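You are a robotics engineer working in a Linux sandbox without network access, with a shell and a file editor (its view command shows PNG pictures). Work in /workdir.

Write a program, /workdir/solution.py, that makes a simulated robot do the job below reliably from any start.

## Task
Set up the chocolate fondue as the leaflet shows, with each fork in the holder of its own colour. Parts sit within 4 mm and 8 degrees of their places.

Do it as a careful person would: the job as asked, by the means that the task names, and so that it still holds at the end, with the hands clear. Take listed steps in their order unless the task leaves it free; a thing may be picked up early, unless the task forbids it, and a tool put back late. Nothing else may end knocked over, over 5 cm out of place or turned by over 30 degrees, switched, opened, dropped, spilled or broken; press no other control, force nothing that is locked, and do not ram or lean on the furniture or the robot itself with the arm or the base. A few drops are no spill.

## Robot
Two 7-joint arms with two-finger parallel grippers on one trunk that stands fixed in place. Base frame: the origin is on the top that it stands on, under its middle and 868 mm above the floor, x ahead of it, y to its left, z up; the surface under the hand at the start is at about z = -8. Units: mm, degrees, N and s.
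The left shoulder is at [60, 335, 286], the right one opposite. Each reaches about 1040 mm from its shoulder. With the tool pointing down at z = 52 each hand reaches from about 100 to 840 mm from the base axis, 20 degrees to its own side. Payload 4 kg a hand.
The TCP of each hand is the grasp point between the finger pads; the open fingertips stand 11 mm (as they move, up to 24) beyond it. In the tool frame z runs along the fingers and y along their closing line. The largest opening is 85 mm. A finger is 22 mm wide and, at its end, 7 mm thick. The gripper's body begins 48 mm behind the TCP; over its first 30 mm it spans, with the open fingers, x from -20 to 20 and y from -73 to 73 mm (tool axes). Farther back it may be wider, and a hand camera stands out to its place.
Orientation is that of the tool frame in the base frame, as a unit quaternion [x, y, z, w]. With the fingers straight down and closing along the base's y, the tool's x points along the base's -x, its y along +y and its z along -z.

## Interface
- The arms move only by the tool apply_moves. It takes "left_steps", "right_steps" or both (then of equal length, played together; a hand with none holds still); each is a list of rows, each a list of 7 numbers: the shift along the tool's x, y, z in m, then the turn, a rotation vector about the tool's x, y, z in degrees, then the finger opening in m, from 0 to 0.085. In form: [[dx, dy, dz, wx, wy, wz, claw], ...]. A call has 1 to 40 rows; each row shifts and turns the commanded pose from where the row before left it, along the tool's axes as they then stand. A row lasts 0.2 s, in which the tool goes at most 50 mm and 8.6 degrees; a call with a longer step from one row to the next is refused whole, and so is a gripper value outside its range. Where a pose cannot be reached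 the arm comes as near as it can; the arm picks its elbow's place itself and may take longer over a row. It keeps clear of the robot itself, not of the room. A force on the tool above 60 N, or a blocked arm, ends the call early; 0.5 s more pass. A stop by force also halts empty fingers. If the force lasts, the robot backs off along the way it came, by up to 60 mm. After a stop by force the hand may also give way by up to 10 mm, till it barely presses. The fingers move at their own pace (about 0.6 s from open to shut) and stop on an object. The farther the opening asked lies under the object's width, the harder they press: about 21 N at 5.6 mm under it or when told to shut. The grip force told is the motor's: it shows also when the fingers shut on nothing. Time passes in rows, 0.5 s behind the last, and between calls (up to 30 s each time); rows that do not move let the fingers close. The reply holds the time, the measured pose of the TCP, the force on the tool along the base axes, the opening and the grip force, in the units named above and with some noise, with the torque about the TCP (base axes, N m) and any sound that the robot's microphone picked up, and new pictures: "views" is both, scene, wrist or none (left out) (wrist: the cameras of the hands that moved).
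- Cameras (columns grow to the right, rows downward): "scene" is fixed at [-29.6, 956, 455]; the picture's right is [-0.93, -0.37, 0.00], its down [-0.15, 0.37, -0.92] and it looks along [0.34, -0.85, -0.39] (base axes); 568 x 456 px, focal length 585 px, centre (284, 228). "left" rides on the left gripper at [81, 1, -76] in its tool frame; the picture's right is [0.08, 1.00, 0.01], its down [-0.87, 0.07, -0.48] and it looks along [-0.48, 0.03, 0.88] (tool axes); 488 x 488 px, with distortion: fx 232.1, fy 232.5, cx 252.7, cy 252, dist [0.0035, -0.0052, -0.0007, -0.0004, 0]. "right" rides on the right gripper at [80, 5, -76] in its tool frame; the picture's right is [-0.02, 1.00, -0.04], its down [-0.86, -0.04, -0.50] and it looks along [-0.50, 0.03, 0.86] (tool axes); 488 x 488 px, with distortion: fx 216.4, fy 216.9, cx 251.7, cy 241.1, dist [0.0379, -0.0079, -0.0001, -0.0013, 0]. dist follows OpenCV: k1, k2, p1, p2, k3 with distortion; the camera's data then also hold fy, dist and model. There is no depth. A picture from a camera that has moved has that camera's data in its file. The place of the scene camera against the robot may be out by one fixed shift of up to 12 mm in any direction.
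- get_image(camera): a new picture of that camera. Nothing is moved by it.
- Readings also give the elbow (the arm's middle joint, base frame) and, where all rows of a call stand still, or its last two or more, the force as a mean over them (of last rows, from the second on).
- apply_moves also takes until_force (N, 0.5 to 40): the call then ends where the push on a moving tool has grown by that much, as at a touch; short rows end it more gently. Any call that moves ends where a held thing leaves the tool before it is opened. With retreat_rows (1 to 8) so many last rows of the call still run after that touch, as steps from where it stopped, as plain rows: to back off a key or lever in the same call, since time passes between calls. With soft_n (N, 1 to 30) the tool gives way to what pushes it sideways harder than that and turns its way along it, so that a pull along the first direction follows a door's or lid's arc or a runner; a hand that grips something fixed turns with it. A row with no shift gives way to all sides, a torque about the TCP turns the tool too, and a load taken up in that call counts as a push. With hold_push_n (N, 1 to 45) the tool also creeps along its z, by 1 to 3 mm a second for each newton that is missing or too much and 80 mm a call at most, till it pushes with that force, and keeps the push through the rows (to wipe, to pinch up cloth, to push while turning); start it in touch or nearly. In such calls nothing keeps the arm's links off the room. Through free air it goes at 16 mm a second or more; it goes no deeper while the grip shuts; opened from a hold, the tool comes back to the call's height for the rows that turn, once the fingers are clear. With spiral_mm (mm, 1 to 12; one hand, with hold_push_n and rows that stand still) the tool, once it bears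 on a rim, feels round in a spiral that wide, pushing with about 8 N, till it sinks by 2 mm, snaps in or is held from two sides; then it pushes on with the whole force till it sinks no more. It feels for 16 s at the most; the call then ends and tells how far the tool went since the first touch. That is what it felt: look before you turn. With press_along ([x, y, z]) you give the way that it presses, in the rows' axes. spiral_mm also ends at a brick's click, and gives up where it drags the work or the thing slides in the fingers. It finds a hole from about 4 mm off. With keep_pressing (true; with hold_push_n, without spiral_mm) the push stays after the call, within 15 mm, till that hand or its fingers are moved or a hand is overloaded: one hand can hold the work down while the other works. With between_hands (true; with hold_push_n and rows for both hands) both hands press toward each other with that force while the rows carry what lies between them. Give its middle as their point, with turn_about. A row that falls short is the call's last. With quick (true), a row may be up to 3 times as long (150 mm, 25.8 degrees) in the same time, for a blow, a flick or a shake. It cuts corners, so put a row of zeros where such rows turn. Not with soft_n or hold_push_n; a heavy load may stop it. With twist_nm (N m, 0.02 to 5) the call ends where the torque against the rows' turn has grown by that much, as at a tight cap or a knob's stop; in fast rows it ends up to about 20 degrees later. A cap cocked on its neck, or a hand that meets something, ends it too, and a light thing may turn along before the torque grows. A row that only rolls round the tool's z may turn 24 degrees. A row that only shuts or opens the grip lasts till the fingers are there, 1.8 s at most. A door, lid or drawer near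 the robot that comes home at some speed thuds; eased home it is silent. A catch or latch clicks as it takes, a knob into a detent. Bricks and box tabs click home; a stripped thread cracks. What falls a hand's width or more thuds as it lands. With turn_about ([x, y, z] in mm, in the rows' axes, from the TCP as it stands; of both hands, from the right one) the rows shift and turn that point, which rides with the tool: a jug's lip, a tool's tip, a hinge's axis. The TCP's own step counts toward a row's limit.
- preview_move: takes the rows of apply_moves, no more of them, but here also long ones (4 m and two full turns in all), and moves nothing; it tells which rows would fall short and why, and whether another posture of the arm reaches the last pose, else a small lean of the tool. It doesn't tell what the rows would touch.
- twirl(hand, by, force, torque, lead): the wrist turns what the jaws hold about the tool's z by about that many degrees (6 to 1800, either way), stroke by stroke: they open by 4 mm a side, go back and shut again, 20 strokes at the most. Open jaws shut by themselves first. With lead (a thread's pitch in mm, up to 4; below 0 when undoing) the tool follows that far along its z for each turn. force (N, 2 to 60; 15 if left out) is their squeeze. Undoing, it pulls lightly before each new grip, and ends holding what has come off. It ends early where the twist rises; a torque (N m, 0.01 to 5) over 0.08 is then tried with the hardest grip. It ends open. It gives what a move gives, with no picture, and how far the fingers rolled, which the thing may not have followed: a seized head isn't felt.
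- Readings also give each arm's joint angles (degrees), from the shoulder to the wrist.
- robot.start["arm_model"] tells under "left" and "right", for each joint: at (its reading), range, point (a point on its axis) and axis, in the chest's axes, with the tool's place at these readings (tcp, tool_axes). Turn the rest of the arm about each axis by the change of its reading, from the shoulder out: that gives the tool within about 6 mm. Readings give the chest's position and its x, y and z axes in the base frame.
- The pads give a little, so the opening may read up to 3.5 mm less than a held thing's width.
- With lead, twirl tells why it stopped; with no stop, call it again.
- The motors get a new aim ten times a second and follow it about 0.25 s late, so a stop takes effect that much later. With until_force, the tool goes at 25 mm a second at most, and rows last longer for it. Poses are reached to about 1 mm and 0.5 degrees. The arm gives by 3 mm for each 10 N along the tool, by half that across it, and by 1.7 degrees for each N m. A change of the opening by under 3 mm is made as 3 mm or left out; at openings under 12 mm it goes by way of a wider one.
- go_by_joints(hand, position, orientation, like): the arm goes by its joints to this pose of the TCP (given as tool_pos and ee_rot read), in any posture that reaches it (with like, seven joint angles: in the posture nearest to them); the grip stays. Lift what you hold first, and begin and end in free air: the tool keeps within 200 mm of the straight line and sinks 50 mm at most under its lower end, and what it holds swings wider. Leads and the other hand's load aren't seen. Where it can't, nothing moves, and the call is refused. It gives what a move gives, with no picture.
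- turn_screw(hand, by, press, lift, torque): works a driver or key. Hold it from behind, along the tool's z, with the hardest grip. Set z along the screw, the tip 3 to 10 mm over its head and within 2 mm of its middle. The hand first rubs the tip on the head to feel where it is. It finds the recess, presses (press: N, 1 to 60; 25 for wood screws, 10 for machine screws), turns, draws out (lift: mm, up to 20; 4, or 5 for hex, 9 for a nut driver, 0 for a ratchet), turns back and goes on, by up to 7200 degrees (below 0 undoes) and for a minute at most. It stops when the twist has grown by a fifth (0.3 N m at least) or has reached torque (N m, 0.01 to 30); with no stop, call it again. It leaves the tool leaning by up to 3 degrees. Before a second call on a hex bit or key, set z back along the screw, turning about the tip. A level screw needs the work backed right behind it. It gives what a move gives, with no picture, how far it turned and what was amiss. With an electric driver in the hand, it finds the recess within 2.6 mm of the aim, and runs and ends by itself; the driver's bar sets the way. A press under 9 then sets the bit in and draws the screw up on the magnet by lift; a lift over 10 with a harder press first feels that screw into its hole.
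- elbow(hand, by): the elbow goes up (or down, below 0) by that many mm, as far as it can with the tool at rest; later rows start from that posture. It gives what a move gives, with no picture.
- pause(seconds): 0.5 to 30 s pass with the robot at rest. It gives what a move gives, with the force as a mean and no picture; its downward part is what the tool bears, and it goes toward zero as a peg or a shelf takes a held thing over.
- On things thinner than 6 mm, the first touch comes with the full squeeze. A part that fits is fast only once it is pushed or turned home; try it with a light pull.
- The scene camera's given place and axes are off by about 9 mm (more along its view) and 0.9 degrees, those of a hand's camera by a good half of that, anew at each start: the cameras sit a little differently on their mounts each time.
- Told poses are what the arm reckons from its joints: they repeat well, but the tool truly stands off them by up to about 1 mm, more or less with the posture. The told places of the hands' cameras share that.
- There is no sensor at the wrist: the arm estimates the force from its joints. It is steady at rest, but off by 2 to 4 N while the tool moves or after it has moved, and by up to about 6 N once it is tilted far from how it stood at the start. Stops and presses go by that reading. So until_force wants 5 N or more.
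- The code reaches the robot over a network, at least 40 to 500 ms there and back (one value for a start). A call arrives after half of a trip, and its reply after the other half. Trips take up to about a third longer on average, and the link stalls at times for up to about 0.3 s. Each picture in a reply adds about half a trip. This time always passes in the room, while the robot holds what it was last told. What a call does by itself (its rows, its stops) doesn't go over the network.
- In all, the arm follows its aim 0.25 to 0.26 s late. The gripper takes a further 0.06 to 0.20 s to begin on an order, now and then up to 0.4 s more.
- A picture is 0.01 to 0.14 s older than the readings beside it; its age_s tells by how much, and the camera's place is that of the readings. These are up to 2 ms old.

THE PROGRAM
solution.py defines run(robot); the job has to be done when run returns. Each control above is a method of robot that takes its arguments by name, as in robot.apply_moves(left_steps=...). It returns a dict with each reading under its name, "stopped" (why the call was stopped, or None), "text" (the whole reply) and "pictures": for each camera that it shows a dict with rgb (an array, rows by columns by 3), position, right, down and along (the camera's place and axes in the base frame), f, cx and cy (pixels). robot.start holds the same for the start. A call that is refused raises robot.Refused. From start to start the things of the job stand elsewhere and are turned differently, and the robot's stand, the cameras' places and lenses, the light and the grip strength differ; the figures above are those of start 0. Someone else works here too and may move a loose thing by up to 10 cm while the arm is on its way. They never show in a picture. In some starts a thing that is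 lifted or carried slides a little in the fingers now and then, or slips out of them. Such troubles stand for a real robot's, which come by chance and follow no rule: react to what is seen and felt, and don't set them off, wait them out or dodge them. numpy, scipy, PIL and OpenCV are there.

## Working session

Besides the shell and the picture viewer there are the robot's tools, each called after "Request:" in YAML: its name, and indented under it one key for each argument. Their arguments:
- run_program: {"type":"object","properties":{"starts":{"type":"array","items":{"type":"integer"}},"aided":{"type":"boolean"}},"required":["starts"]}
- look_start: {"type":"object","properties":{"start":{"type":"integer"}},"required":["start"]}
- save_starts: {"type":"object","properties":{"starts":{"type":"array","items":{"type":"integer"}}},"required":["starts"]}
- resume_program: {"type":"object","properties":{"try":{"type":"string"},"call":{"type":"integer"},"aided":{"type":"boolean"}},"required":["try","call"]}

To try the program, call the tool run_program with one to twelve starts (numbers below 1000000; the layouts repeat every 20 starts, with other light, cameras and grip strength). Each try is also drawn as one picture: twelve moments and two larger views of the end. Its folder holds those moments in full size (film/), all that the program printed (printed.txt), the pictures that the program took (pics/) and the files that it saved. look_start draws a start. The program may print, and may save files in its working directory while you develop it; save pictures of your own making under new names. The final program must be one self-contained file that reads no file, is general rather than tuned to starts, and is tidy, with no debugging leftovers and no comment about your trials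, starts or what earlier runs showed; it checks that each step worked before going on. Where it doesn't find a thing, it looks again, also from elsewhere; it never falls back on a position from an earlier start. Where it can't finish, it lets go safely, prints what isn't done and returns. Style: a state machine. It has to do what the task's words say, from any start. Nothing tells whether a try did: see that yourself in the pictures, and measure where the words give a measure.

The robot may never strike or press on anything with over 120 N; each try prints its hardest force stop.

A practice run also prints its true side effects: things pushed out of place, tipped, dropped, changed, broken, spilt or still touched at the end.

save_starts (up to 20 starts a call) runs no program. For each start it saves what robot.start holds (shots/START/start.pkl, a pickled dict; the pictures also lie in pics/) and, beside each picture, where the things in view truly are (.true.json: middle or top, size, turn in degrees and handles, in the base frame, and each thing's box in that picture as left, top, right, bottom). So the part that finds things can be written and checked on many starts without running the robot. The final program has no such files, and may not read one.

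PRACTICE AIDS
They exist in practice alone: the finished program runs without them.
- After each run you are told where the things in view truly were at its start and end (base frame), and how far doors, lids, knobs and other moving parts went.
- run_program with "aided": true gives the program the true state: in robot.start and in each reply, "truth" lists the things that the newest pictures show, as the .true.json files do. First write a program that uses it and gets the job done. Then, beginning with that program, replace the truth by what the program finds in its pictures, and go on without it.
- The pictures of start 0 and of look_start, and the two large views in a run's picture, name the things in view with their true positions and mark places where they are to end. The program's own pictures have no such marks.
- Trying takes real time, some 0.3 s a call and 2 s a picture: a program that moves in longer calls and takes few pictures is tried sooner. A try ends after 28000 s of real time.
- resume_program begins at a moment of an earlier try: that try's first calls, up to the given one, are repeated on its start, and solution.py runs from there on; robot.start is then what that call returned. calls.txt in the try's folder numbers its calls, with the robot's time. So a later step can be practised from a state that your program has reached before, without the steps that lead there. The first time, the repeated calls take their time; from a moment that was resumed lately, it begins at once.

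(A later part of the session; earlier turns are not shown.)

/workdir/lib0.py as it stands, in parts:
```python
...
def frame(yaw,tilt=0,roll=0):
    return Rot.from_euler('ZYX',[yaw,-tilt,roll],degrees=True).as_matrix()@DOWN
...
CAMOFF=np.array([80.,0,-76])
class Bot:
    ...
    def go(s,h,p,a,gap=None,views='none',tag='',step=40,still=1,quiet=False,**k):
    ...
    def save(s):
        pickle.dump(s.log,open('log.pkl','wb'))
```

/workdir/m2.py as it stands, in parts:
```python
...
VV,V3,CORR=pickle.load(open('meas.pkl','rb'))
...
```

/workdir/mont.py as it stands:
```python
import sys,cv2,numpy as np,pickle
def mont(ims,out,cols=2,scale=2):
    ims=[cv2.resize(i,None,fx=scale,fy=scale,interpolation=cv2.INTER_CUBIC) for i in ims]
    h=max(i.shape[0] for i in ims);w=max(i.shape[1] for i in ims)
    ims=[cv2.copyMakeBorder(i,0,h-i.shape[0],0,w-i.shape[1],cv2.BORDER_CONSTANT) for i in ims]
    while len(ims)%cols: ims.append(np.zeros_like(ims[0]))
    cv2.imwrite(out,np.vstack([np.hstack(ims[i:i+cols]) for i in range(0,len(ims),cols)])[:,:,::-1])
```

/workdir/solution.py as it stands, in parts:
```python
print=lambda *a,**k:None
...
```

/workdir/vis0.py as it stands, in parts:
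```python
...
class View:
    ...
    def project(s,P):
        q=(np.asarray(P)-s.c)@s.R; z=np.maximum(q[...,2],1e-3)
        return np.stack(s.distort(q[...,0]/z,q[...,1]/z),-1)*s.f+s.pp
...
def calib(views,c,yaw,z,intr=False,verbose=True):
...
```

Request:
run_program:
  starts: [10,11,12,13,14,15,16,17,18,19]
  aided: true

```text
start 10: the program ran to its end; ended at 75 s after 33 calls; force stops 0; side effects: none; picture: runs/006_start10/film.png
truly, at the start (base frame, mm): burner cup middle [246.0, 383.0, 20.0], turned 88.0 degrees; fuel paste tub middle [216.0, 232.0, 24.0], turned 128.0 degrees; flame ring middle [197.0, 164.0, 16.0], turned 12.0 degrees; iron leg middle [258.0, 162.0, 56.0], turned 83.0 degrees; iron leg middle [292.0, 135.0, 56.0], turned -123.0 degrees; iron leg middle [377.0, 129.0, 56.0], turned -52.0 degrees; pot ring middle [313.0, 274.0, 23.0], turned -85.0 degrees; chocolate pot middle [345.0, -383.0, 40.0], turned -134.0 degrees; green dipping fork middle [230.0, -229.0, 83.0], turned -85.0 degrees; red dipping fork middle [235.0, -288.0, 83.0], turned -85.0 degrees; blue dipping fork middle [240.0, -347.0, 83.0], turned -85.0 degrees; yellow dipping fork middle [246.0, -406.0, 83.0], turned -85.0 degrees; nutcracker lever middle [612.0, 305.0, 217.0], turned to -0.0 degrees (shut 0.0, open 62.0); citrus press lever middle [596.0, 554.0, 340.0], turned to -0.0 degrees (shut 0.0, open 65.0); orange half middle [304.0, 494.0, 26.0], turned 95.0 degrees; citrus press middle [555.0, 551.0, 96.0], turned -85.0 degrees
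truly, at the end (base frame, mm): burner cup middle [246.0, 383.0, 20.0], turned 88.0 degrees; fuel paste tub middle [216.0, 232.0, 24.0], turned 128.0 degrees; flame ring middle [197.0, 164.0, 16.0], turned 12.0 degrees; iron leg middle [258.0, 162.0, 56.0], turned 83.0 degrees; iron leg middle [292.0, 135.0, 56.0], turned -123.0 degrees; iron leg middle [377.0, 129.0, 56.0], turned -52.0 degrees; pot ring middle [313.0, 274.0, 23.0], turned -85.0 degrees; chocolate pot middle [345.0, -383.0, 40.0], turned -134.0 degrees; green dipping fork middle [230.0, -229.0, 83.0], turned -85.0 degrees; red dipping fork middle [235.0, -288.0, 83.0], turned -85.0 degrees; blue dipping fork middle [240.0, -347.0, 83.0], turned -85.0 degrees; yellow dipping fork middle [246.0, -406.0, 83.0], turned -85.0 degrees; citrus press lever middle [596.0, 554.0, 340.0], turned to -0.0 degrees (shut 0.0, open 65.0); nutcracker lever middle [612.0, 305.0, 217.0], turned to -0.0 degrees (shut 0.0, open 62.0); orange half middle [304.0, 494.0, 26.0], turned 95.0 degrees; orange half middle [297.0, 578.0, 26.0], turned 95.0 degrees
truly, parts that move: nutcracker lever turns from 0 (shut) to 62 (open) degrees: -0 at the start, -0 to -0 on the way, -0 at the end; citrus press lever turns from 0 (shut) to 65 (open) degrees: -0 at the start, -0 to -0 on the way, -0 at the end; oat flaker crank turns from 0 (shut) to 360 (open) degrees: 0 at the start, 0 to 0 on the way, 0 at the end

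start 11: the program ran to its end; ended at 73 s after 33 calls; force stops 0; side effects: none; picture: runs/006_start11/film.png
truly, at the start (base frame, mm): burner cup middle [401.0, 331.0, 19.0], turned 30.0 degrees; fuel paste tub middle [267.0, 398.0, 18.0], turned 66.0 degrees; flame ring middle [292.0, 303.0, 16.0], turned 154.0 degrees; iron leg middle [325.0, 150.0, 54.0], turned 106.0 degrees; iron leg middle [375.0, 143.0, 54.0], turned 123.0 degrees; iron leg middle [436.0, 101.0, 54.0], turned -124.0 degrees; pot ring middle [395.0, 239.0, 22.0], turned -96.0 degrees; chocolate pot middle [319.0, -403.0, 39.0], turned -126.0 degrees; green dipping fork middle [225.0, -212.0, 79.0], turned -96.0 degrees; red dipping fork middle [219.0, -268.0, 79.0], turned -96.0 degrees; blue dipping fork middle [213.0, -323.0, 79.0], turned -96.0 degrees; yellow dipping fork middle [207.0, -379.0, 79.0], turned -96.0 degrees; nutcracker lever middle [694.0, 227.0, 197.0], turned to -0.0 degrees (shut 0.0, open 62.0); citrus press lever middle [728.0, 475.0, 326.0], turned to -0.0 degrees (shut 0.0, open 65.0); granite base middle [296.0, -32.0, 34.0], turned -96.0 degrees; leaflet middle [555.0, -149.0, 128.0], turned -96.0 degrees
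truly, at the end (base frame, mm): burner cup middle [401.0, 331.0, 19.0], turned 30.0 degrees; fuel paste tub middle [267.0, 398.0, 18.0], turned 66.0 degrees; flame ring middle [292.0, 303.0, 16.0], turned 154.0 degrees; iron leg middle [325.0, 150.0, 54.0], turned 106.0 degrees; iron leg middle [375.0, 143.0, 54.0], turned 123.0 degrees; iron leg middle [436.0, 101.0, 54.0], turned -124.0 degrees; pot ring middle [395.0, 239.0, 22.0], turned -96.0 degrees; chocolate pot middle [319.0, -403.0, 39.0], turned -126.0 degrees; green dipping fork middle [225.0, -212.0, 79.0], turned -96.0 degrees; red dipping fork middle [219.0, -268.0, 79.0], turned -96.0 degrees; blue dipping fork middle [213.0, -323.0, 79.0], turned -96.0 degrees; yellow dipping fork middle [207.0, -379.0, 79.0], turned -96.0 degrees; juice glass middle [319.0, 479.0, 37.0], turned 84.0 degrees; orange half middle [435.0, 476.0, 26.0], turned 84.0 degrees; juice glass middle [330.0, 578.0, 37.0], turned 84.0 degrees; orange half middle [443.0, 555.0, 26.0], turned 84.0 degrees
truly, parts that move: nutcracker lever turns from 0 (shut) to 62 (open) degrees: -0 at the start, -0 to -0 on the way, -0 at the end; citrus press lever turns from 0 (shut) to 65 (open) degrees: -0 at the start, -0 to -0 on the way, -0 at the end; oat flaker crank turns from 0 (shut) to 360 (open) degrees: 0 at the start, 0 to 0 on the way, 0 at the end

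start 12: the program ran to its end; ended at 74 s after 33 calls; force stops 0; side effects: none; picture: runs/006_start12/film.png
truly, at the start (base frame, mm): burner cup middle [229.0, 210.0, 19.0], turned 32.0 degrees; fuel paste tub middle [246.0, 276.0, 22.0], turned -179.0 degrees; flame ring middle [237.0, 348.0, 15.0], turned -150.0 degrees; iron leg middle [276.0, 176.0, 53.0], turned -31.0 degrees; iron leg middle [337.0, 208.0, 53.0], turned 108.0 degrees; iron leg middle [376.0, 187.0, 53.0], turned 148.0 degrees; pot ring middle [344.0, 313.0, 21.0], turned -43.0 degrees; chocolate pot middle [390.0, -262.0, 38.0], turned -95.0 degrees; green dipping fork middle [284.0, -168.0, 78.0], turned -83.0 degrees; red dipping fork middle [290.0, -223.0, 78.0], turned -83.0 degrees; blue dipping fork middle [297.0, -279.0, 78.0], turned -83.0 degrees; yellow dipping fork middle [303.0, -334.0, 78.0], turned -83.0 degrees; nutcracker lever middle [643.0, 364.0, 202.0], turned to -0.0 degrees (shut 0.0, open 62.0); citrus press lever middle [620.0, 613.0, 325.0], turned to -0.0 degrees (shut 0.0, open 65.0); granite base middle [312.0, 22.0, 33.0], turned -83.0 degrees; fondue board middle [331.0, 24.0, 20.0], turned -83.0 degrees
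truly, at the end (base frame, mm): burner cup middle [229.0, 210.0, 19.0], turned 32.0 degrees; fuel paste tub middle [246.0, 276.0, 22.0], turned -179.0 degrees; flame ring middle [237.0, 348.0, 15.0], turned -150.0 degrees; iron leg middle [276.0, 176.0, 53.0], turned -31.0 degrees; iron leg middle [337.0, 208.0, 53.0], turned 108.0 degrees; iron leg middle [376.0, 187.0, 53.0], turned 148.0 degrees; pot ring middle [344.0, 313.0, 21.0], turned -43.0 degrees; chocolate pot middle [390.0, -262.0, 38.0], turned -95.0 degrees; green dipping fork middle [284.0, -168.0, 78.0], turned -83.0 degrees; red dipping fork middle [290.0, -223.0, 78.0], turned -83.0 degrees; blue dipping fork middle [297.0, -279.0, 78.0], turned -83.0 degrees; yellow dipping fork middle [303.0, -334.0, 78.0], turned -83.0 degrees; nutcracker lever middle [643.0, 364.0, 202.0], turned to -0.0 degrees (shut 0.0, open 62.0); citrus press lever middle [620.0, 613.0, 325.0], turned to -0.0 degrees (shut 0.0, open 65.0); orange half middle [334.0, 547.0, 26.0], turned 97.0 degrees; juice glass middle [219.0, 504.0, 36.0], turned 69.0 degrees
truly, parts that move: nutcracker lever turns from 0 (shut) to 62 (open) degrees: -0 at the start, -0 to -0 on the way, -0 at the end; citrus press lever turns from 0 (shut) to 65 (open) degrees: -0 at the start, -0 to -0 on the way, -0 at the end; nut mill crank turns from 0 (shut) to 360 (open) degrees: 0 at the start, 0 to 0 on the way, 0 at the end

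start 13: the program ran to its end; ended at 79 s after 33 calls; force stops 0; side effects: none; picture: runs/006_start13/film.png
truly, at the start (base frame, mm): burner cup middle [225.0, 338.0, 20.0], turned -21.0 degrees; fuel paste tub middle [228.0, 511.0, 19.0], turned 77.0 degrees; flame ring middle [211.0, 266.0, 17.0], turned -143.0 degrees; iron leg middle [305.0, 226.0, 56.0], turned -113.0 degrees; iron leg middle [363.0, 227.0, 56.0], turned 130.0 degrees; iron leg middle [423.0, 238.0, 56.0], turned -18.0 degrees; pot ring middle [338.0, 382.0, 23.0], turned 78.0 degrees; chocolate pot middle [399.0, -252.0, 40.0], turned 113.0 degrees; green dipping fork middle [256.0, -117.0, 82.0], turned -88.0 degrees; red dipping fork middle [258.0, -175.0, 82.0], turned -88.0 degrees; blue dipping fork middle [260.0, -232.0, 82.0], turned -88.0 degrees; yellow dipping fork middle [263.0, -304.0, 82.0], turned 40.0 degrees; granite base middle [301.0, 76.0, 36.0], turned -88.0 degrees; leaflet middle [584.0, 71.0, 129.0], turned -94.0 degrees; fondue board middle [321.0, 77.0, 21.0], turned -88.0 degrees; nutcracker lever middle [660.0, 389.0, 200.0], turned to -0.0 degrees (shut 0.0, open 62.0)
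truly, at the end (base frame, mm): burner cup middle [225.0, 338.0, 20.0], turned -21.0 degrees; fuel paste tub middle [228.0, 511.0, 19.0], turned 77.0 degrees; flame ring middle [211.0, 266.0, 17.0], turned -143.0 degrees; iron leg middle [305.0, 226.0, 56.0], turned -113.0 degrees; iron leg middle [363.0, 227.0, 56.0], turned 130.0 degrees; iron leg middle [423.0, 238.0, 56.0], turned -18.0 degrees; pot ring middle [338.0, 382.0, 23.0], turned 78.0 degrees; chocolate pot middle [399.0, -252.0, 40.0], turned 113.0 degrees; green dipping fork middle [256.0, -117.0, 82.0], turned -88.0 degrees; red dipping fork middle [258.0, -175.0, 82.0], turned -88.0 degrees; blue dipping fork middle [260.0, -232.0, 82.0], turned -88.0 degrees; yellow dipping fork middle [263.0, -304.0, 82.0], turned 40.0 degrees; nutcracker lever middle [660.0, 389.0, 200.0], turned to -0.0 degrees (shut 0.0, open 62.0); orange half middle [367.0, 594.0, 27.0], turned 92.0 degrees; juice glass middle [253.0, 585.0, 38.0], turned 92.0 degrees; orange half middle [364.0, 679.0, 27.0], turned 92.0 degrees
truly, parts that move: nutcracker lever turns from 0 (shut) to 62 (open) degrees: -0 at the start, -0 to -0 on the way, -0 at the end; citrus press lever turns from 0 (shut) to 65 (open) degrees: -0 at the start, -0 to -0 on the way, -0 at the end; oat flaker crank turns from 0 (shut) to 360 (open) degrees: 0 at the start, 0 to 0 on the way, 0 at the end

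start 14: the program ran to its end; ended at 92 s after 33 calls; force stops 0; side effects: none; picture: runs/006_start14/film.png
truly, at the start (base frame, mm): burner cup middle [218.0, 156.0, 21.0], turned -12.0 degrees; fuel paste tub middle [231.0, 282.0, 25.0], turned -116.0 degrees; flame ring middle [334.0, 323.0, 18.0], turned -133.0 degrees; iron leg middle [282.0, 107.0, 56.0], turned 105.0 degrees; iron leg middle [315.0, 116.0, 56.0], turned 10.0 degrees; iron leg middle [387.0, 76.0, 56.0], turned -135.0 degrees; pot ring middle [355.0, 218.0, 24.0], turned -95.0 degrees; chocolate pot middle [359.0, -371.0, 41.0], turned -142.0 degrees; red dipping fork middle [195.0, -292.0, 81.0], turned -95.0 degrees; blue dipping fork middle [190.0, -347.0, 81.0], turned -95.0 degrees; yellow dipping fork middle [186.0, -403.0, 81.0], turned -95.0 degrees; leaflet middle [524.0, -97.0, 131.0], turned -94.0 degrees; nutcracker lever middle [655.0, 215.0, 199.0], turned to -0.0 degrees (shut 0.0, open 62.0); granite base middle [264.0, -55.0, 36.0], turned -95.0 degrees; nutcracker middle [625.0, 218.0, 34.0], turned -95.0 degrees; fondue board middle [283.0, -56.0, 22.0], turned -95.0 degrees
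truly, at the end (base frame, mm): burner cup middle [218.0, 156.0, 21.0], turned -12.0 degrees; fuel paste tub middle [231.0, 282.0, 25.0], turned -116.0 degrees; flame ring middle [334.0, 323.0, 18.0], turned -133.0 degrees; iron leg middle [282.0, 107.0, 56.0], turned 105.0 degrees; iron leg middle [315.0, 116.0, 56.0], turned 10.0 degrees; iron leg middle [387.0, 76.0, 56.0], turned -135.0 degrees; pot ring middle [355.0, 218.0, 24.0], turned -95.0 degrees; chocolate pot middle [359.0, -371.0, 41.0], turned -142.0 degrees; green dipping fork middle [190.0, -239.0, 81.0], turned -86.0 degrees; red dipping fork middle [195.0, -292.0, 81.0], turned -95.0 degrees; blue dipping fork middle [190.0, -347.0, 81.0], turned -95.0 degrees; yellow dipping fork middle [186.0, -403.0, 81.0], turned -95.0 degrees; citrus press lever middle [683.0, 464.0, 331.0], turned to -0.0 degrees (shut 0.0, open 65.0); orange half middle [389.0, 456.0, 28.0], turned 85.0 degrees; juice glass middle [273.0, 456.0, 38.0], turned 85.0 degrees; orange half middle [395.0, 536.0, 28.0], turned 85.0 degrees
truly, parts that move: nutcracker lever turns from 0 (shut) to 62 (open) degrees: -0 at the start, -0 to -0 on the way, -0 at the end; citrus press lever turns from 0 (shut) to 65 (open) degrees: -0 at the start, -0 to -0 on the way, -0 at the end; oat flaker crank turns from 0 (shut) to 360 (open) degrees: 0 at the start, 0 to 0 on the way, 0 at the end

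start 15: the program ran to its end; ended at 74 s after 33 calls; force stops 0; side effects: none; picture: runs/006_start15/film.png
truly, at the start (base frame, mm): burner cup middle [203.0, 257.0, 17.0], turned -64.0 degrees; fuel paste tub middle [206.0, 338.0, 20.0], turned -8.0 degrees; flame ring middle [201.0, 467.0, 13.0], turned -36.0 degrees; iron leg middle [281.0, 227.0, 51.0], turned 41.0 degrees; iron leg middle [313.0, 244.0, 51.0], turned 143.0 degrees; iron leg middle [405.0, 239.0, 51.0], turned -124.0 degrees; pot ring middle [324.0, 385.0, 19.0], turned 83.0 degrees; chocolate pot middle [424.0, -264.0, 36.0], turned 79.0 degrees; green dipping fork middle [256.0, -109.0, 77.0], turned -85.0 degrees; red dipping fork middle [261.0, -165.0, 77.0], turned -85.0 degrees; blue dipping fork middle [266.0, -221.0, 77.0], turned -85.0 degrees; yellow dipping fork middle [271.0, -276.0, 77.0], turned -85.0 degrees; nutcracker lever middle [628.0, 414.0, 191.0], turned to -0.0 degrees (shut 0.0, open 62.0); citrus press lever middle [616.0, 664.0, 335.0], turned to -0.0 degrees (shut 0.0, open 65.0); orange half middle [326.0, 603.0, 24.0], turned 95.0 degrees; leaflet middle [561.0, 114.0, 126.0], turned -87.0 degrees
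truly, at the end (base frame, mm): burner cup middle [203.0, 257.0, 17.0], turned -64.0 degrees; fuel paste tub middle [206.0, 338.0, 20.0], turned -8.0 degrees; flame ring middle [201.0, 467.0, 13.0], turned -36.0 degrees; iron leg middle [281.0, 227.0, 51.0], turned 41.0 degrees; iron leg middle [313.0, 244.0, 51.0], turned 143.0 degrees; iron leg middle [405.0, 239.0, 51.0], turned -124.0 degrees; pot ring middle [324.0, 385.0, 19.0], turned 83.0 degrees; chocolate pot middle [424.0, -264.0, 36.0], turned 79.0 degrees; green dipping fork middle [256.0, -109.0, 77.0], turned -85.0 degrees; red dipping fork middle [261.0, -165.0, 77.0], turned -85.0 degrees; blue dipping fork middle [266.0, -221.0, 77.0], turned -85.0 degrees; yellow dipping fork middle [271.0, -276.0, 77.0], turned -85.0 degrees; orange half middle [326.0, 603.0, 24.0], turned 95.0 degrees; juice glass middle [195.0, 582.0, 37.0], turned 107.0 degrees; nutcracker middle [598.0, 411.0, 29.0], turned -85.0 degrees; orange half middle [318.0, 686.0, 24.0], turned 95.0 degrees
truly, parts that move: nutcracker lever turns from 0 (shut) to 62 (open) degrees: -0 at the start, -0 to -0 on the way, -0 at the end; citrus press lever turns from 0 (shut) to 65 (open) degrees: -0 at the start, -0 to -0 on the way, -0 at the end; oat flaker crank turns from 0 (shut) to 360 (open) degrees: 0 at the start, 0 to 0 on the way, 0 at the end

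start 16: the program ran to its end; ended at 73 s after 33 calls; force stops 0; side effects: none; picture: runs/006_start16/film.png
truly, at the start (base frame, mm): burner cup middle [267.0, 338.0, 19.0], turned -81.0 degrees; fuel paste tub middle [258.0, 454.0, 23.0], turned -176.0 degrees; flame ring middle [323.0, 432.0, 16.0], turned -33.0 degrees; iron leg middle [289.0, 209.0, 55.0], turned 61.0 degrees; iron leg middle [353.0, 198.0, 55.0], turned 106.0 degrees; iron leg middle [417.0, 229.0, 55.0], turned -142.0 degrees; pot ring middle [382.0, 332.0, 22.0], turned -41.0 degrees; chocolate pot middle [452.0, -314.0, 40.0], turned 12.0 degrees; green dipping fork middle [255.0, -153.0, 82.0], turned -90.0 degrees; red dipping fork middle [255.0, -211.0, 82.0], turned -90.0 degrees; blue dipping fork middle [255.0, -269.0, 82.0], turned -90.0 degrees; yellow dipping fork middle [254.0, -327.0, 82.0], turned -90.0 degrees; granite base middle [309.0, 41.0, 35.0], turned -90.0 degrees; leaflet middle [581.0, 41.0, 128.0], turned -89.0 degrees; fondue board middle [329.0, 41.0, 20.0], turned -90.0 degrees; orange half middle [396.0, 559.0, 26.0], turned 90.0 degrees
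truly, at the end (base frame, mm): burner cup middle [267.0, 338.0, 19.0], turned -81.0 degrees; fuel paste tub middle [258.0, 454.0, 23.0], turned -176.0 degrees; flame ring middle [323.0, 432.0, 16.0], turned -33.0 degrees; iron leg middle [289.0, 209.0, 55.0], turned 61.0 degrees; iron leg middle [353.0, 198.0, 55.0], turned 106.0 degrees; iron leg middle [417.0, 229.0, 55.0], turned -142.0 degrees; pot ring middle [382.0, 332.0, 22.0], turned -41.0 degrees; chocolate pot middle [452.0, -314.0, 40.0], turned 12.0 degrees; green dipping fork middle [255.0, -153.0, 82.0], turned -90.0 degrees; red dipping fork middle [255.0, -211.0, 82.0], turned -90.0 degrees; blue dipping fork middle [255.0, -269.0, 82.0], turned -90.0 degrees; yellow dipping fork middle [254.0, -327.0, 82.0], turned -90.0 degrees; orange half middle [396.0, 559.0, 26.0], turned 90.0 degrees; juice glass middle [281.0, 551.0, 38.0], turned 90.0 degrees; orange half middle [396.0, 640.0, 26.0], turned 90.0 degrees; breakfast board middle [396.0, 629.0, 2.0], turned 90.0 degrees
truly, parts that move: citrus press lever turns from 0 (shut) to 65 (open) degrees: -0 at the start, -0 to -0 on the way, -0 at the end; nutcracker lever turns from 0 (shut) to 62 (open) degrees: -0 at the start, -0 to -0 on the way, -0 at the end; oat flaker crank turns from 0 (shut) to 360 (open) degrees: 0 at the start, 0 to 0 on the way, 0 at the end

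start 17: the program ran to its end; ended at 74 s after 33 calls; force stops 0; side effects: none; picture: runs/006_start17/film.png
truly, at the start (base frame, mm): burner cup middle [230.0, 455.0, 19.0], turned 154.0 degrees; fuel paste tub middle [238.0, 341.0, 23.0], turned -165.0 degrees; flame ring middle [315.0, 479.0, 16.0], turned 152.0 degrees; iron leg middle [274.0, 255.0, 55.0], turned 135.0 degrees; iron leg middle [371.0, 248.0, 55.0], turned 101.0 degrees; iron leg middle [407.0, 233.0, 55.0], turned 70.0 degrees; pot ring middle [369.0, 373.0, 22.0], turned -91.0 degrees; chocolate pot middle [407.0, -232.0, 40.0], turned -58.0 degrees; green dipping fork middle [235.0, -106.0, 82.0], turned -91.0 degrees; red dipping fork middle [234.0, -164.0, 82.0], turned -91.0 degrees; blue dipping fork middle [240.0, -232.0, 82.0], turned 1.0 degrees; yellow dipping fork middle [231.0, -280.0, 82.0], turned -91.0 degrees; leaflet middle [580.0, 80.0, 128.0], turned -98.0 degrees; granite base middle [292.0, 86.0, 35.0], turned -91.0 degrees; citrus press lever middle [683.0, 628.0, 338.0], turned to -0.0 degrees (shut 0.0, open 65.0); fondue board middle [311.0, 85.0, 20.0], turned -91.0 degrees
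truly, at the end (base frame, mm): burner cup middle [230.0, 455.0, 19.0], turned 154.0 degrees; fuel paste tub middle [238.0, 341.0, 23.0], turned -165.0 degrees; flame ring middle [315.0, 479.0, 16.0], turned 152.0 degrees; iron leg middle [274.0, 255.0, 55.0], turned 135.0 degrees; iron leg middle [371.0, 248.0, 55.0], turned 101.0 degrees; iron leg middle [407.0, 233.0, 55.0], turned 70.0 degrees; pot ring middle [369.0, 373.0, 22.0], turned -91.0 degrees; chocolate pot middle [407.0, -232.0, 40.0], turned -58.0 degrees; green dipping fork middle [235.0, -106.0, 82.0], turned -91.0 degrees; red dipping fork middle [234.0, -164.0, 82.0], turned -91.0 degrees; blue dipping fork middle [240.0, -232.0, 82.0], turned 1.0 degrees; yellow dipping fork middle [231.0, -280.0, 82.0], turned -91.0 degrees; orange half middle [387.0, 603.0, 26.0], turned 89.0 degrees; juice glass middle [272.0, 596.0, 39.0], turned 89.0 degrees; orange half middle [389.0, 683.0, 26.0], turned 89.0 degrees; breakfast board middle [388.0, 672.0, 2.0], turned 89.0 degrees
truly, parts that move: citrus press lever turns from 0 (shut) to 65 (open) degrees: -0 at the start, -0 to -0 on the way, -0 at the end; nutcracker lever turns from 0 (shut) to 62 (open) degrees: -0 at the start, -0 to -0 on the way, -0 at the end; oat flaker crank turns from 0 (shut) to 360 (open) degrees: 0 at the start, 0 to 0 on the way, 0 at the end

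start 18: the program ran to its end; ended at 84 s after 33 calls; force stops 0; side effects: none; picture: runs/006_start18/film.png
truly, at the start (base frame, mm): burner cup middle [247.0, 353.0, 20.0], turned 79.0 degrees; fuel paste tub middle [213.0, 265.0, 24.0], turned -165.0 degrees; flame ring middle [209.0, 183.0, 16.0], turned 65.0 degrees; iron leg middle [279.0, 136.0, 55.0], turned 70.0 degrees; iron leg middle [325.0, 156.0, 55.0], turned 33.0 degrees; iron leg middle [392.0, 160.0, 55.0], turned 13.0 degrees; pot ring middle [345.0, 256.0, 23.0], turned -90.0 degrees; chocolate pot middle [207.0, -487.0, 35.0], turned -173.0 degrees; green dipping fork middle [225.0, -225.0, 82.0], turned -90.0 degrees; red dipping fork middle [225.0, -282.0, 82.0], turned -90.0 degrees; blue dipping fork middle [226.0, -340.0, 82.0], turned -90.0 degrees; yellow dipping fork middle [226.0, -398.0, 82.0], turned -90.0 degrees; leaflet middle [538.0, -50.0, 128.0], turned -89.0 degrees; citrus press lever middle [652.0, 521.0, 342.0], turned to -0.0 degrees (shut 0.0, open 65.0); nutcracker lever middle [644.0, 271.0, 205.0], turned to -0.0 degrees (shut 0.0, open 62.0); nut mill crank middle [691.0, -138.0, 93.0], turned to 0.0 degrees (shut 0.0, open 360.0)
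truly, at the end (base frame, mm): burner cup middle [247.0, 353.0, 20.0], turned 79.0 degrees; fuel paste tub middle [213.0, 265.0, 24.0], turned -165.0 degrees; flame ring middle [209.0, 183.0, 16.0], turned 65.0 degrees; iron leg middle [279.0, 136.0, 55.0], turned 70.0 degrees; iron leg middle [325.0, 156.0, 55.0], turned 33.0 degrees; iron leg middle [392.0, 160.0, 55.0], turned 13.0 degrees; pot ring middle [345.0, 256.0, 23.0], turned -90.0 degrees; chocolate pot middle [207.0, -487.0, 35.0], turned -173.0 degrees; green dipping fork middle [225.0, -225.0, 82.0], turned -90.0 degrees; red dipping fork middle [225.0, -282.0, 82.0], turned -90.0 degrees; blue dipping fork middle [226.0, -340.0, 82.0], turned -90.0 degrees; yellow dipping fork middle [226.0, -398.0, 82.0], turned -90.0 degrees; citrus press lever middle [652.0, 521.0, 342.0], turned to -0.0 degrees (shut 0.0, open 65.0); orange half middle [356.0, 485.0, 26.0], turned 90.0 degrees; orange half middle [355.0, 568.0, 26.0], turned 90.0 degrees; breakfast board middle [355.0, 556.0, 2.0], turned 90.0 degrees
truly, parts that move: citrus press lever turns from 0 (shut) to 65 (open) degrees: -0 at the start, -0 to -0 on the way, -0 at the end; nutcracker lever turns from 0 (shut) to 62 (open) degrees: -0 at the start, -0 to -0 on the way, -0 at the end; nut mill crank turns from 0 (shut) to 360 (open) degrees: 0 at the start, 0 to 0 on the way, 0 at the end; linen drawer slides from 0 (shut) to 361 (open) mm: 0 at the start, 0 to 0 on the way, 0 at the end; fondue fork drawer slides from 0 (shut) to 361 (open) mm: 0 at the start, 0 to 0 on the way, 0 at the end

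start 19: the program ran to its end; ended at 75 s after 33 calls; force stops 0; side effects: none; picture: runs/006_start19/film.png
truly, at the start (base frame, mm): burner cup middle [187.0, 449.0, 19.0], turned 27.0 degrees; fuel paste tub middle [186.0, 225.0, 23.0], turned -123.0 degrees; flame ring middle [282.0, 468.0, 15.0], turned 31.0 degrees; iron leg middle [244.0, 223.0, 56.0], turned -163.0 degrees; iron leg middle [291.0, 220.0, 56.0], turned -171.0 degrees; iron leg middle [390.0, 223.0, 56.0], turned 24.0 degrees; pot ring middle [299.0, 350.0, 22.0], turned 83.0 degrees; chocolate pot middle [368.0, -216.0, 40.0], turned 129.0 degrees; green dipping fork middle [245.0, -151.0, 83.0], turned -84.0 degrees; red dipping fork middle [252.0, -210.0, 83.0], turned -84.0 degrees; blue dipping fork middle [259.0, -269.0, 83.0], turned -84.0 degrees; yellow dipping fork middle [265.0, -328.0, 83.0], turned -84.0 degrees; citrus press lever middle [589.0, 641.0, 323.0], turned to -0.0 degrees (shut 0.0, open 65.0); nutcracker lever middle [608.0, 392.0, 190.0], turned to -0.0 degrees (shut 0.0, open 62.0); leaflet middle [565.0, 48.0, 127.0], turned -81.0 degrees; granite base middle [277.0, 52.0, 35.0], turned -84.0 degrees
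truly, at the end (base frame, mm): burner cup middle [187.0, 449.0, 19.0], turned 27.0 degrees; fuel paste tub middle [186.0, 225.0, 23.0], turned -123.0 degrees; flame ring middle [282.0, 468.0, 15.0], turned 31.0 degrees; iron leg middle [244.0, 223.0, 56.0], turned -163.0 degrees; iron leg middle [291.0, 220.0, 56.0], turned -171.0 degrees; iron leg middle [390.0, 223.0, 56.0], turned 24.0 degrees; pot ring middle [299.0, 350.0, 22.0], turned 83.0 degrees; chocolate pot middle [368.0, -216.0, 40.0], turned 129.0 degrees; green dipping fork middle [245.0, -151.0, 83.0], turned -84.0 degrees; red dipping fork middle [252.0, -210.0, 83.0], turned -84.0 degrees; blue dipping fork middle [259.0, -269.0, 83.0], turned -84.0 degrees; yellow dipping fork middle [265.0, -328.0, 83.0], turned -84.0 degrees; nutcracker lever middle [608.0, 392.0, 190.0], turned to -0.0 degrees (shut 0.0, open 62.0); citrus press lever middle [589.0, 641.0, 323.0], turned to -0.0 degrees (shut 0.0, open 65.0); orange half middle [303.0, 575.0, 26.0], turned 96.0 degrees; juice glass middle [189.0, 555.0, 40.0], turned 96.0 degrees
truly, parts that move: citrus press lever turns from 0 (shut) to 65 (open) degrees: -0 at the start, -0 to -0 on the way, -0 at the end; nutcracker lever turns from 0 (shut) to 62 (open) degrees: -0 at the start, -0 to -0 on the way, -0 at the end; oat flaker crank turns from 0 (shut) to 360 (open) degrees: 0 at the start, 0 to 0 on the way, 0 at the end; nut mill crank turns from 0 (shut) to 360 (open) degrees: 0 at the start, 0 to 0 on the way, 0 at the end
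```

```bash
cd /workdir; cat > data.py <<'E'
import pickle,glob,json,re,numpy as np
def load(s):
    return pickle.load(open(glob.glob(f'runs/00[56]_start{s}/log.pkl')[0],'rb'))
def truth(s):
    """all true things of layout s"""
    rows={}
    for c in ['scene','left','right']:
        for t in json.load(open(f'shots/{s}/pics/000_{c}.true.json'))['things']: rows[(t['name'],tuple(t['centre']))]=t
    for tag,h,r in load(s):
        for t in r.get('truth') or []: rows[(t['name'],tuple(t['centre']))]=t
    return list(rows.values())
if __name__=='__main__':
    pickle.dump({s:truth(s) for s in range(20)},open('truth.pkl','wb'))
E
python3 data.py; python3 -c "
from data import *
from mont import mont
ims=[];b=[]
for s in range(20):
    L=load(s); z=[r['pictures'][h]['rgb'] for t,h,r in L if t=='zone']
    ims.append(np.rot90(z[2][:330,40:440],1)); b.append(np.rot90(z[9][:330,40:440],1))
mont(ims,'v/a.png',5,1); mont(b,'v/b.png',5,1)
T=pickle.load(open('truth.pkl','rb'))
for s in range(20):
    B=[t for t in T[s] if t['name']=='granite base']
    if not B: print(s,'nobase'); continue
    B=B[0]; a=np.radians(B['yaw']); R=np.array([[np.cos(a),np.sin(a)],[-np.sin(a),np.cos(a)]]); k=B['size'][0]/267
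    f=lambda n:[(tuple(int(v) for v in R@(np.array(t['centre'][:2])-B['centre'][:2])),int(t['size'][0]),int(t['size'][2])) for t in T[s] if t['name']==n][:1]
    print(s,round(k,3),'end',int(-435*k),'glass',sorted(f('juice glass')),'leaflet',f('leaflet')[0][0] if f('leaflet') else '',[t['yaw']-B['yaw'] for t in T[s] if t['name']=='leaflet'],[(t['name'],t['tilt']) for t in T[s] if t.get('tilt',0)>1])
"
```

```text
0 1.0 end -435 glass [((-509, -33), 70, 82)] leaflet (11, 302) [-2.0] []
1 0.981 end -426 glass [((-520, -49), 67, 81)] leaflet (-6, 298) [2.0] [('fuel paste tub', 25)]
2 0.993 end -431 glass [((-509, -31), 71, 81)] leaflet (58, 279) [-2.0] []
3 0.955 end -415 glass [((-484, -53), 73, 86)] leaflet (44, 306) [5.0] []
4 1.004 end -436 glass [((-509, -26), 69, 83)] leaflet (-10, 276) [1.0] []
5 0.951 end -413 glass [((-509, -33), 66, 84)] leaflet (2, 305) [-12.0] []
6 0.955 end -415 glass [((-509, -30), 72, 82)] leaflet (32, 283) [1.0] []
7 0.978 end -425 glass [((-499, -46), 67, 90)] leaflet (69, 274) [0.0] []
8 0.955 end -415 glass [((-483, -29), 72, 88)] leaflet (79, 284) [-7.0] []
9 1.011 end -439 glass [((-524, -67), 70, 92)] leaflet (18, 292) [1.0] []
10 0.996 end -433 glass [((-509, -31), 69, 79)] leaflet (67, 273) [-2.0] []
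11 0.944 end -410 glass [((-510, -30), 65, 83)] leaflet (89, 269) [0.0] [('fuel paste tub', 27)]
12 0.936 end -407 glass [((-489, -33), 72, 82)] leaflet (39, 305) [0.0] []
13 0.97 end -421 glass [((-510, -30), 69, 84)] leaflet (14, 282) [-6.0] [('fuel paste tub', 24)]
14 0.94 end -408 glass [((-509, -35), 65, 79)] leaflet (19, 262) [1.0] [('green dipping fork', 6)]
15 0.944 end -410 glass [((-507, -50), 68, 88)] leaflet (-9, 272) [-2.0] []
16 0.981 end -426 glass [((-510, -27), 68, 85)] leaflet (0, 272) [1.0] []
17 0.974 end -423 glass [((-509, -28), 65, 87)] leaflet (0, 288) [-7.0] [('blue dipping fork', 3)]
18 0.97 end -421 glass [((-496, -86), 63, 83)] leaflet (18, 262) [1.0] [('chocolate pot', 11)]
19 1.004 end -436 glass [((-509, -34), 64, 92)] leaflet (34, 286) [3.0] []
```

View /workdir/v/a.png

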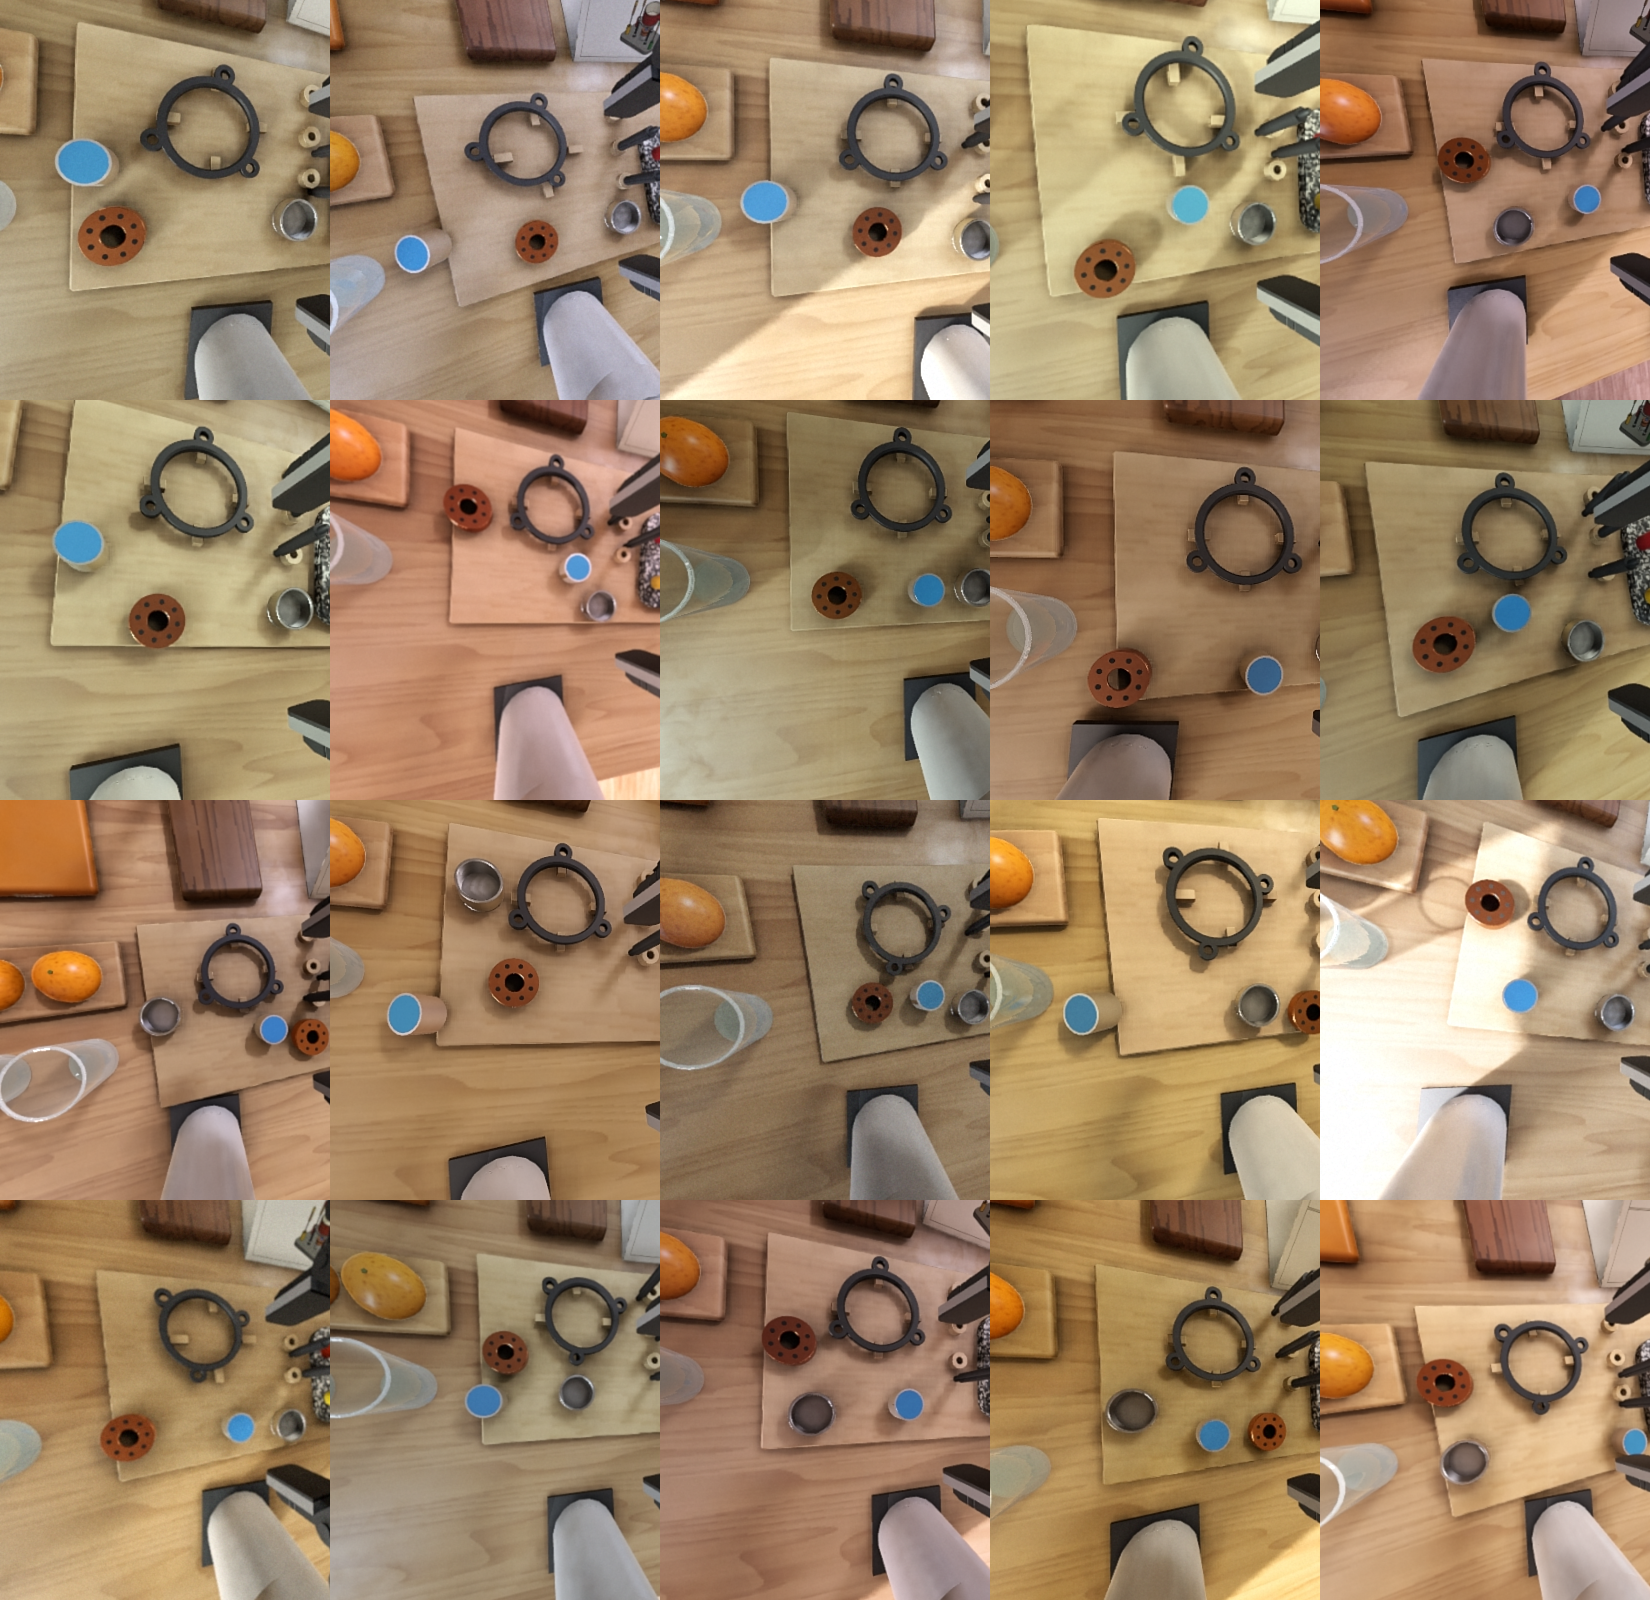

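```bash
cd /workdir
cat > body.py <<'E'
def run(robot):
    b=Bot(robot)
    def cam(h,c,yaw,tilt,tag):
        b.go(h,np.array(c,float)-frame(yaw,tilt)@CAMOFF,(yaw,tilt),views='wrist',tag=tag,still=2)
    c=np.array([301,76,25.])
    def look(h,d,yaw,tilt,tag):
        R=frame(yaw,tilt); a=np.radians(15)
        cam(h,c-d*(R@np.array([-np.sin(a),0,np.cos(a)])),yaw,tilt,tag)
    b.go('right',[350,-50,260],(0,0))
    for d,yaw,tilt in [(250,5,-10),(200,5,25),(215,-40,-22),(200,-85,10),(230,-130,-20),(200,-175,25)]:
        look('right',d,yaw,tilt,'cal')
    b.go('right',[320,-100,280],(-180,0))
    b.go('right',[300,-440,280],(-270,0))
    cam('right',[263,-400,200],-270,20,'fork')
    b.go('right',[300,-440,250],(-270,30))
    cam('right',[280,-450,110],-270,30,'fork')
    cam('right',[290,-430,75],-270,30,'fork')
    cam('right',[420,-450,75],-270,35,'pot')
    cam('right',[420,-450,60],-270,35,'pot')
    b.go('right',[400,-420,250],(-270,30))
    cam('right',[400,-300,200],-270,0,'pot')
    cam('right',[330,-250,220],-270,-10,'pot')
    b.save()
E
cat lib0.py body.py > solution.py
```

```text
(no output)
```

Request:
run_program:
  starts: [13]

```text
start 13: the program ran to its end; ended at 40 s after 18 calls; force stops 0; side effects: none; picture: runs/007_start13/film.png
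truly, at the start (base frame, mm): burner cup middle [225.0, 338.0, 20.0], turned -21.0 degrees; fuel paste tub middle [228.0, 511.0, 19.0], turned 77.0 degrees; flame ring middle [211.0, 266.0, 17.0], turned -143.0 degrees; iron leg middle [305.0, 226.0, 56.0], turned -113.0 degrees; iron leg middle [363.0, 227.0, 56.0], turned 130.0 degrees; iron leg middle [423.0, 238.0, 56.0], turned -18.0 degrees; pot ring middle [338.0, 382.0, 23.0], turned 78.0 degrees; chocolate pot middle [399.0, -252.0, 40.0], turned 113.0 degrees; green dipping fork middle [256.0, -117.0, 82.0], turned -88.0 degrees; red dipping fork middle [258.0, -175.0, 82.0], turned -88.0 degrees; blue dipping fork middle [260.0, -232.0, 82.0], turned -88.0 degrees; yellow dipping fork middle [263.0, -304.0, 82.0], turned 40.0 degrees; granite base middle [301.0, 76.0, 36.0], turned -88.0 degrees; leaflet middle [584.0, 71.0, 129.0], turned -94.0 degrees; fondue board middle [321.0, 77.0, 21.0], turned -88.0 degrees; nutcracker lever middle [660.0, 389.0, 200.0], turned to -0.0 degrees (shut 0.0, open 62.0)
truly, at the end (base frame, mm): burner cup middle [225.0, 338.0, 20.0], turned -21.0 degrees; fuel paste tub middle [228.0, 511.0, 19.0], turned 77.0 degrees; flame ring middle [211.0, 266.0, 17.0], turned -143.0 degrees; iron leg middle [305.0, 226.0, 56.0], turned -113.0 degrees; iron leg middle [363.0, 227.0, 56.0], turned 130.0 degrees; iron leg middle [423.0, 238.0, 56.0], turned -18.0 degrees; pot ring middle [338.0, 382.0, 23.0], turned 78.0 degrees; chocolate pot middle [415.0, -257.0, 41.0], turned 152.0 degrees; green dipping fork middle [256.0, -117.0, 82.0], turned -88.0 degrees; red dipping fork middle [258.0, -175.0, 82.0], turned -88.0 degrees; blue dipping fork middle [260.0, -232.0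, 82.0], turned -88.0 degrees; yellow dipping fork middle [263.0, -304.0, 82.0], turned 40.0 degrees; granite base middle [301.0, 76.0, 36.0], turned -88.0 degrees; fondue board middle [321.0, 77.0, 21.0], turned -88.0 degrees; nutcracker lever middle [660.0, 389.0, 200.0], turned to -0.0 degrees (shut 0.0, open 62.0); citrus press lever middle [656.0, 639.0, 320.0], turned to -0.0 degrees (shut 0.0, open 65.0)
truly, parts that move: nutcracker lever turns from 0 (shut) to 62 (open) degrees: -0 at the start, -0 to -0 on the way, -0 at the end; citrus press lever turns from 0 (shut) to 65 (open) degrees: -0 at the start, -0 to -0 on the way, -0 at the end
r  [350 -50 260] [0 0] err [-0.7  0.4  0.2] 0.2 None [ 45  15   1  97   0  67 136]
r cal [345.  80. 185.] [  5 -10] err [-0.4 -0.3 -0.4] 0.2 None [ 49  37  -3  79  -6  72 136]
r cal [277.  74. 143.] [ 5 25] err [ 0.2 -0.3 -0.1] 0.2 None [ 94  28  24 112  22  35  94]
r cal [356.  30. 138.] [-40 -22] err [0.1 0.7 0.5] 0.5 None [ 41  35   7  96 -30  59 123]
r cal [302.  69. 145.] [-85  10] err [ 0.1 -0.3 -0. ] 0.1 None [ 86  40  40  88 -19  67  52]
r cal [257.  23. 155.] [-130  -20] err [-0.  -0.4  0.3] 0.4 None [107  19  54 129 -36  23  24]
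r cal [325.  78. 143.] [-175   25] err [-0.4  0.4 -0.2] 0.2 None [ 70  53  48  75 -45  94 -14]
r  [ 320 -100  280] [-180    0] err [ 0.4 -0.6 -1. ] 0.6 None [101  15  75 105 -16  72 -21]
r  [ 300 -440  280] [-270    0] err [0.2 0.1 1.3] 0.5 None [104   8 140 117  -6  69 -52]
r fork [ 263. -299.  156.] [-270   20] err [-0.9  0.2 -0.9] 0.3 None [111  -6 133 142 -20  44 -52]
r  [ 300 -440  250] [-270   30] err [ 0.6 -0.4  0.1] 0.4 None [ 97 -16 140 112 -12  77 -43]
r fork [ 280. -343.   84.] [-270   30] err [0.3 1.2 0.3] 0.4 None [111 -33 144 139 -11  32 -45]
r fork [ 290. -323.   49.] [-270   30] err [-0.5  0.   0.5] 0.4 None [118 -40 146 140 -11  22 -48]
r pot [ 420. -341.   59.] [-270   35] err [0.1 0.3 0.1] 0.2 None [126 -47 147 116 -12  39 -54]
r pot [ 420. -341.   44.] [-270   35] err [ 0.1 -0.2 -0.1] 0.5 None [126 -49 147 116 -11  38 -53]
r  [ 400 -420  250] [-270   30] err [0.5 1.  1.1] 0.3 None [116 -24 144 101 -13  75 -56]
r pot [ 400. -220.  124.] [-270    0] err [ 1.  0. -1.] 0.2 None [ 174  -24  153  119   16   40 -121]
r pot [ 330. -184.  131.] [-270  -10] err [-0.1 -0.4  0.5] 0.1 None [ 175  -26  130  123   35   52 -159]
```

```bash
cd /workdir
cat > m5.py <<'E'
from m2 import *
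L=pickle.load(open('runs/007_start13/log.pkl','rb'))
V=[View(r['pictures'][c]) for t,c,r in L if t=='cal']; corr,z,own=calib(V,(301,76),-88,25,verbose=False); print(corr,z)
W=[View(r['pictures'][c],corr) for t,c,r in L if t!='cal']
def side(v,c,z0,z1,w,res,zb):
    d=np.array(c)-v.c[:2]; d/=np.linalg.norm(d); n=np.array([d[1],-d[0],0])
    X,Z=np.meshgrid(np.arange(-w,w,res),np.arange(z1,z0,-res)); P=np.array([*c,zb])+X[...,None]*n+Z[...,None]*[0,0,1]
    uv=v.project(P).astype(np.float32); im=cv2.remap(v.rgb,uv[...,0],uv[...,1],cv2.INTER_CUBIC)
    for z in range(0,int(z1),10): cv2.line(im,(0,int((z1-z)/res)),(12,int((z1-z)/res)),(255,0,0)); cv2.putText(im,str(z),(12,int((z1-z)/res)+3),0,.35,(255,0,0))
    for x in range(-int(w)//10*10,int(w),10): cv2.line(im,(int((x+w)/res),0),(int((x+w)/res),8),(255,0,0))
    return im
zb=z-18.2*.97
ims=[side(W[1],(263,-304),-10,160,20,.2,zb),side(W[2],(263,-304),-10,160,20,.2,zb),side(W[1],(260,-232),-10,160,20,.2,zb),side(V3[8],(313,238),-10,160,20,.2,3.6),side(V3[8],(378,233),-10,160,20,.2,3.6)]
a=np.hstack(ims); b=np.vstack([W[4].rgb[::-1,::-1][100:-30],W[6].rgb[::-1,::-1][100:-30]])
b=cv2.resize(b,None,fx=a.shape[0]/b.shape[0],fy=a.shape[0]/b.shape[0])
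mont([np.hstack([a,b[:a.shape[0]]])],'v/a.png',1,1)
pickle.dump(W,open('w13.pkl','wb'))
E
python3 m5.py
```

```text
[ 1.413625    2.80674084  2.59998372 -0.25615643  0.52986591 -0.46345419] 25.633273772478358
```

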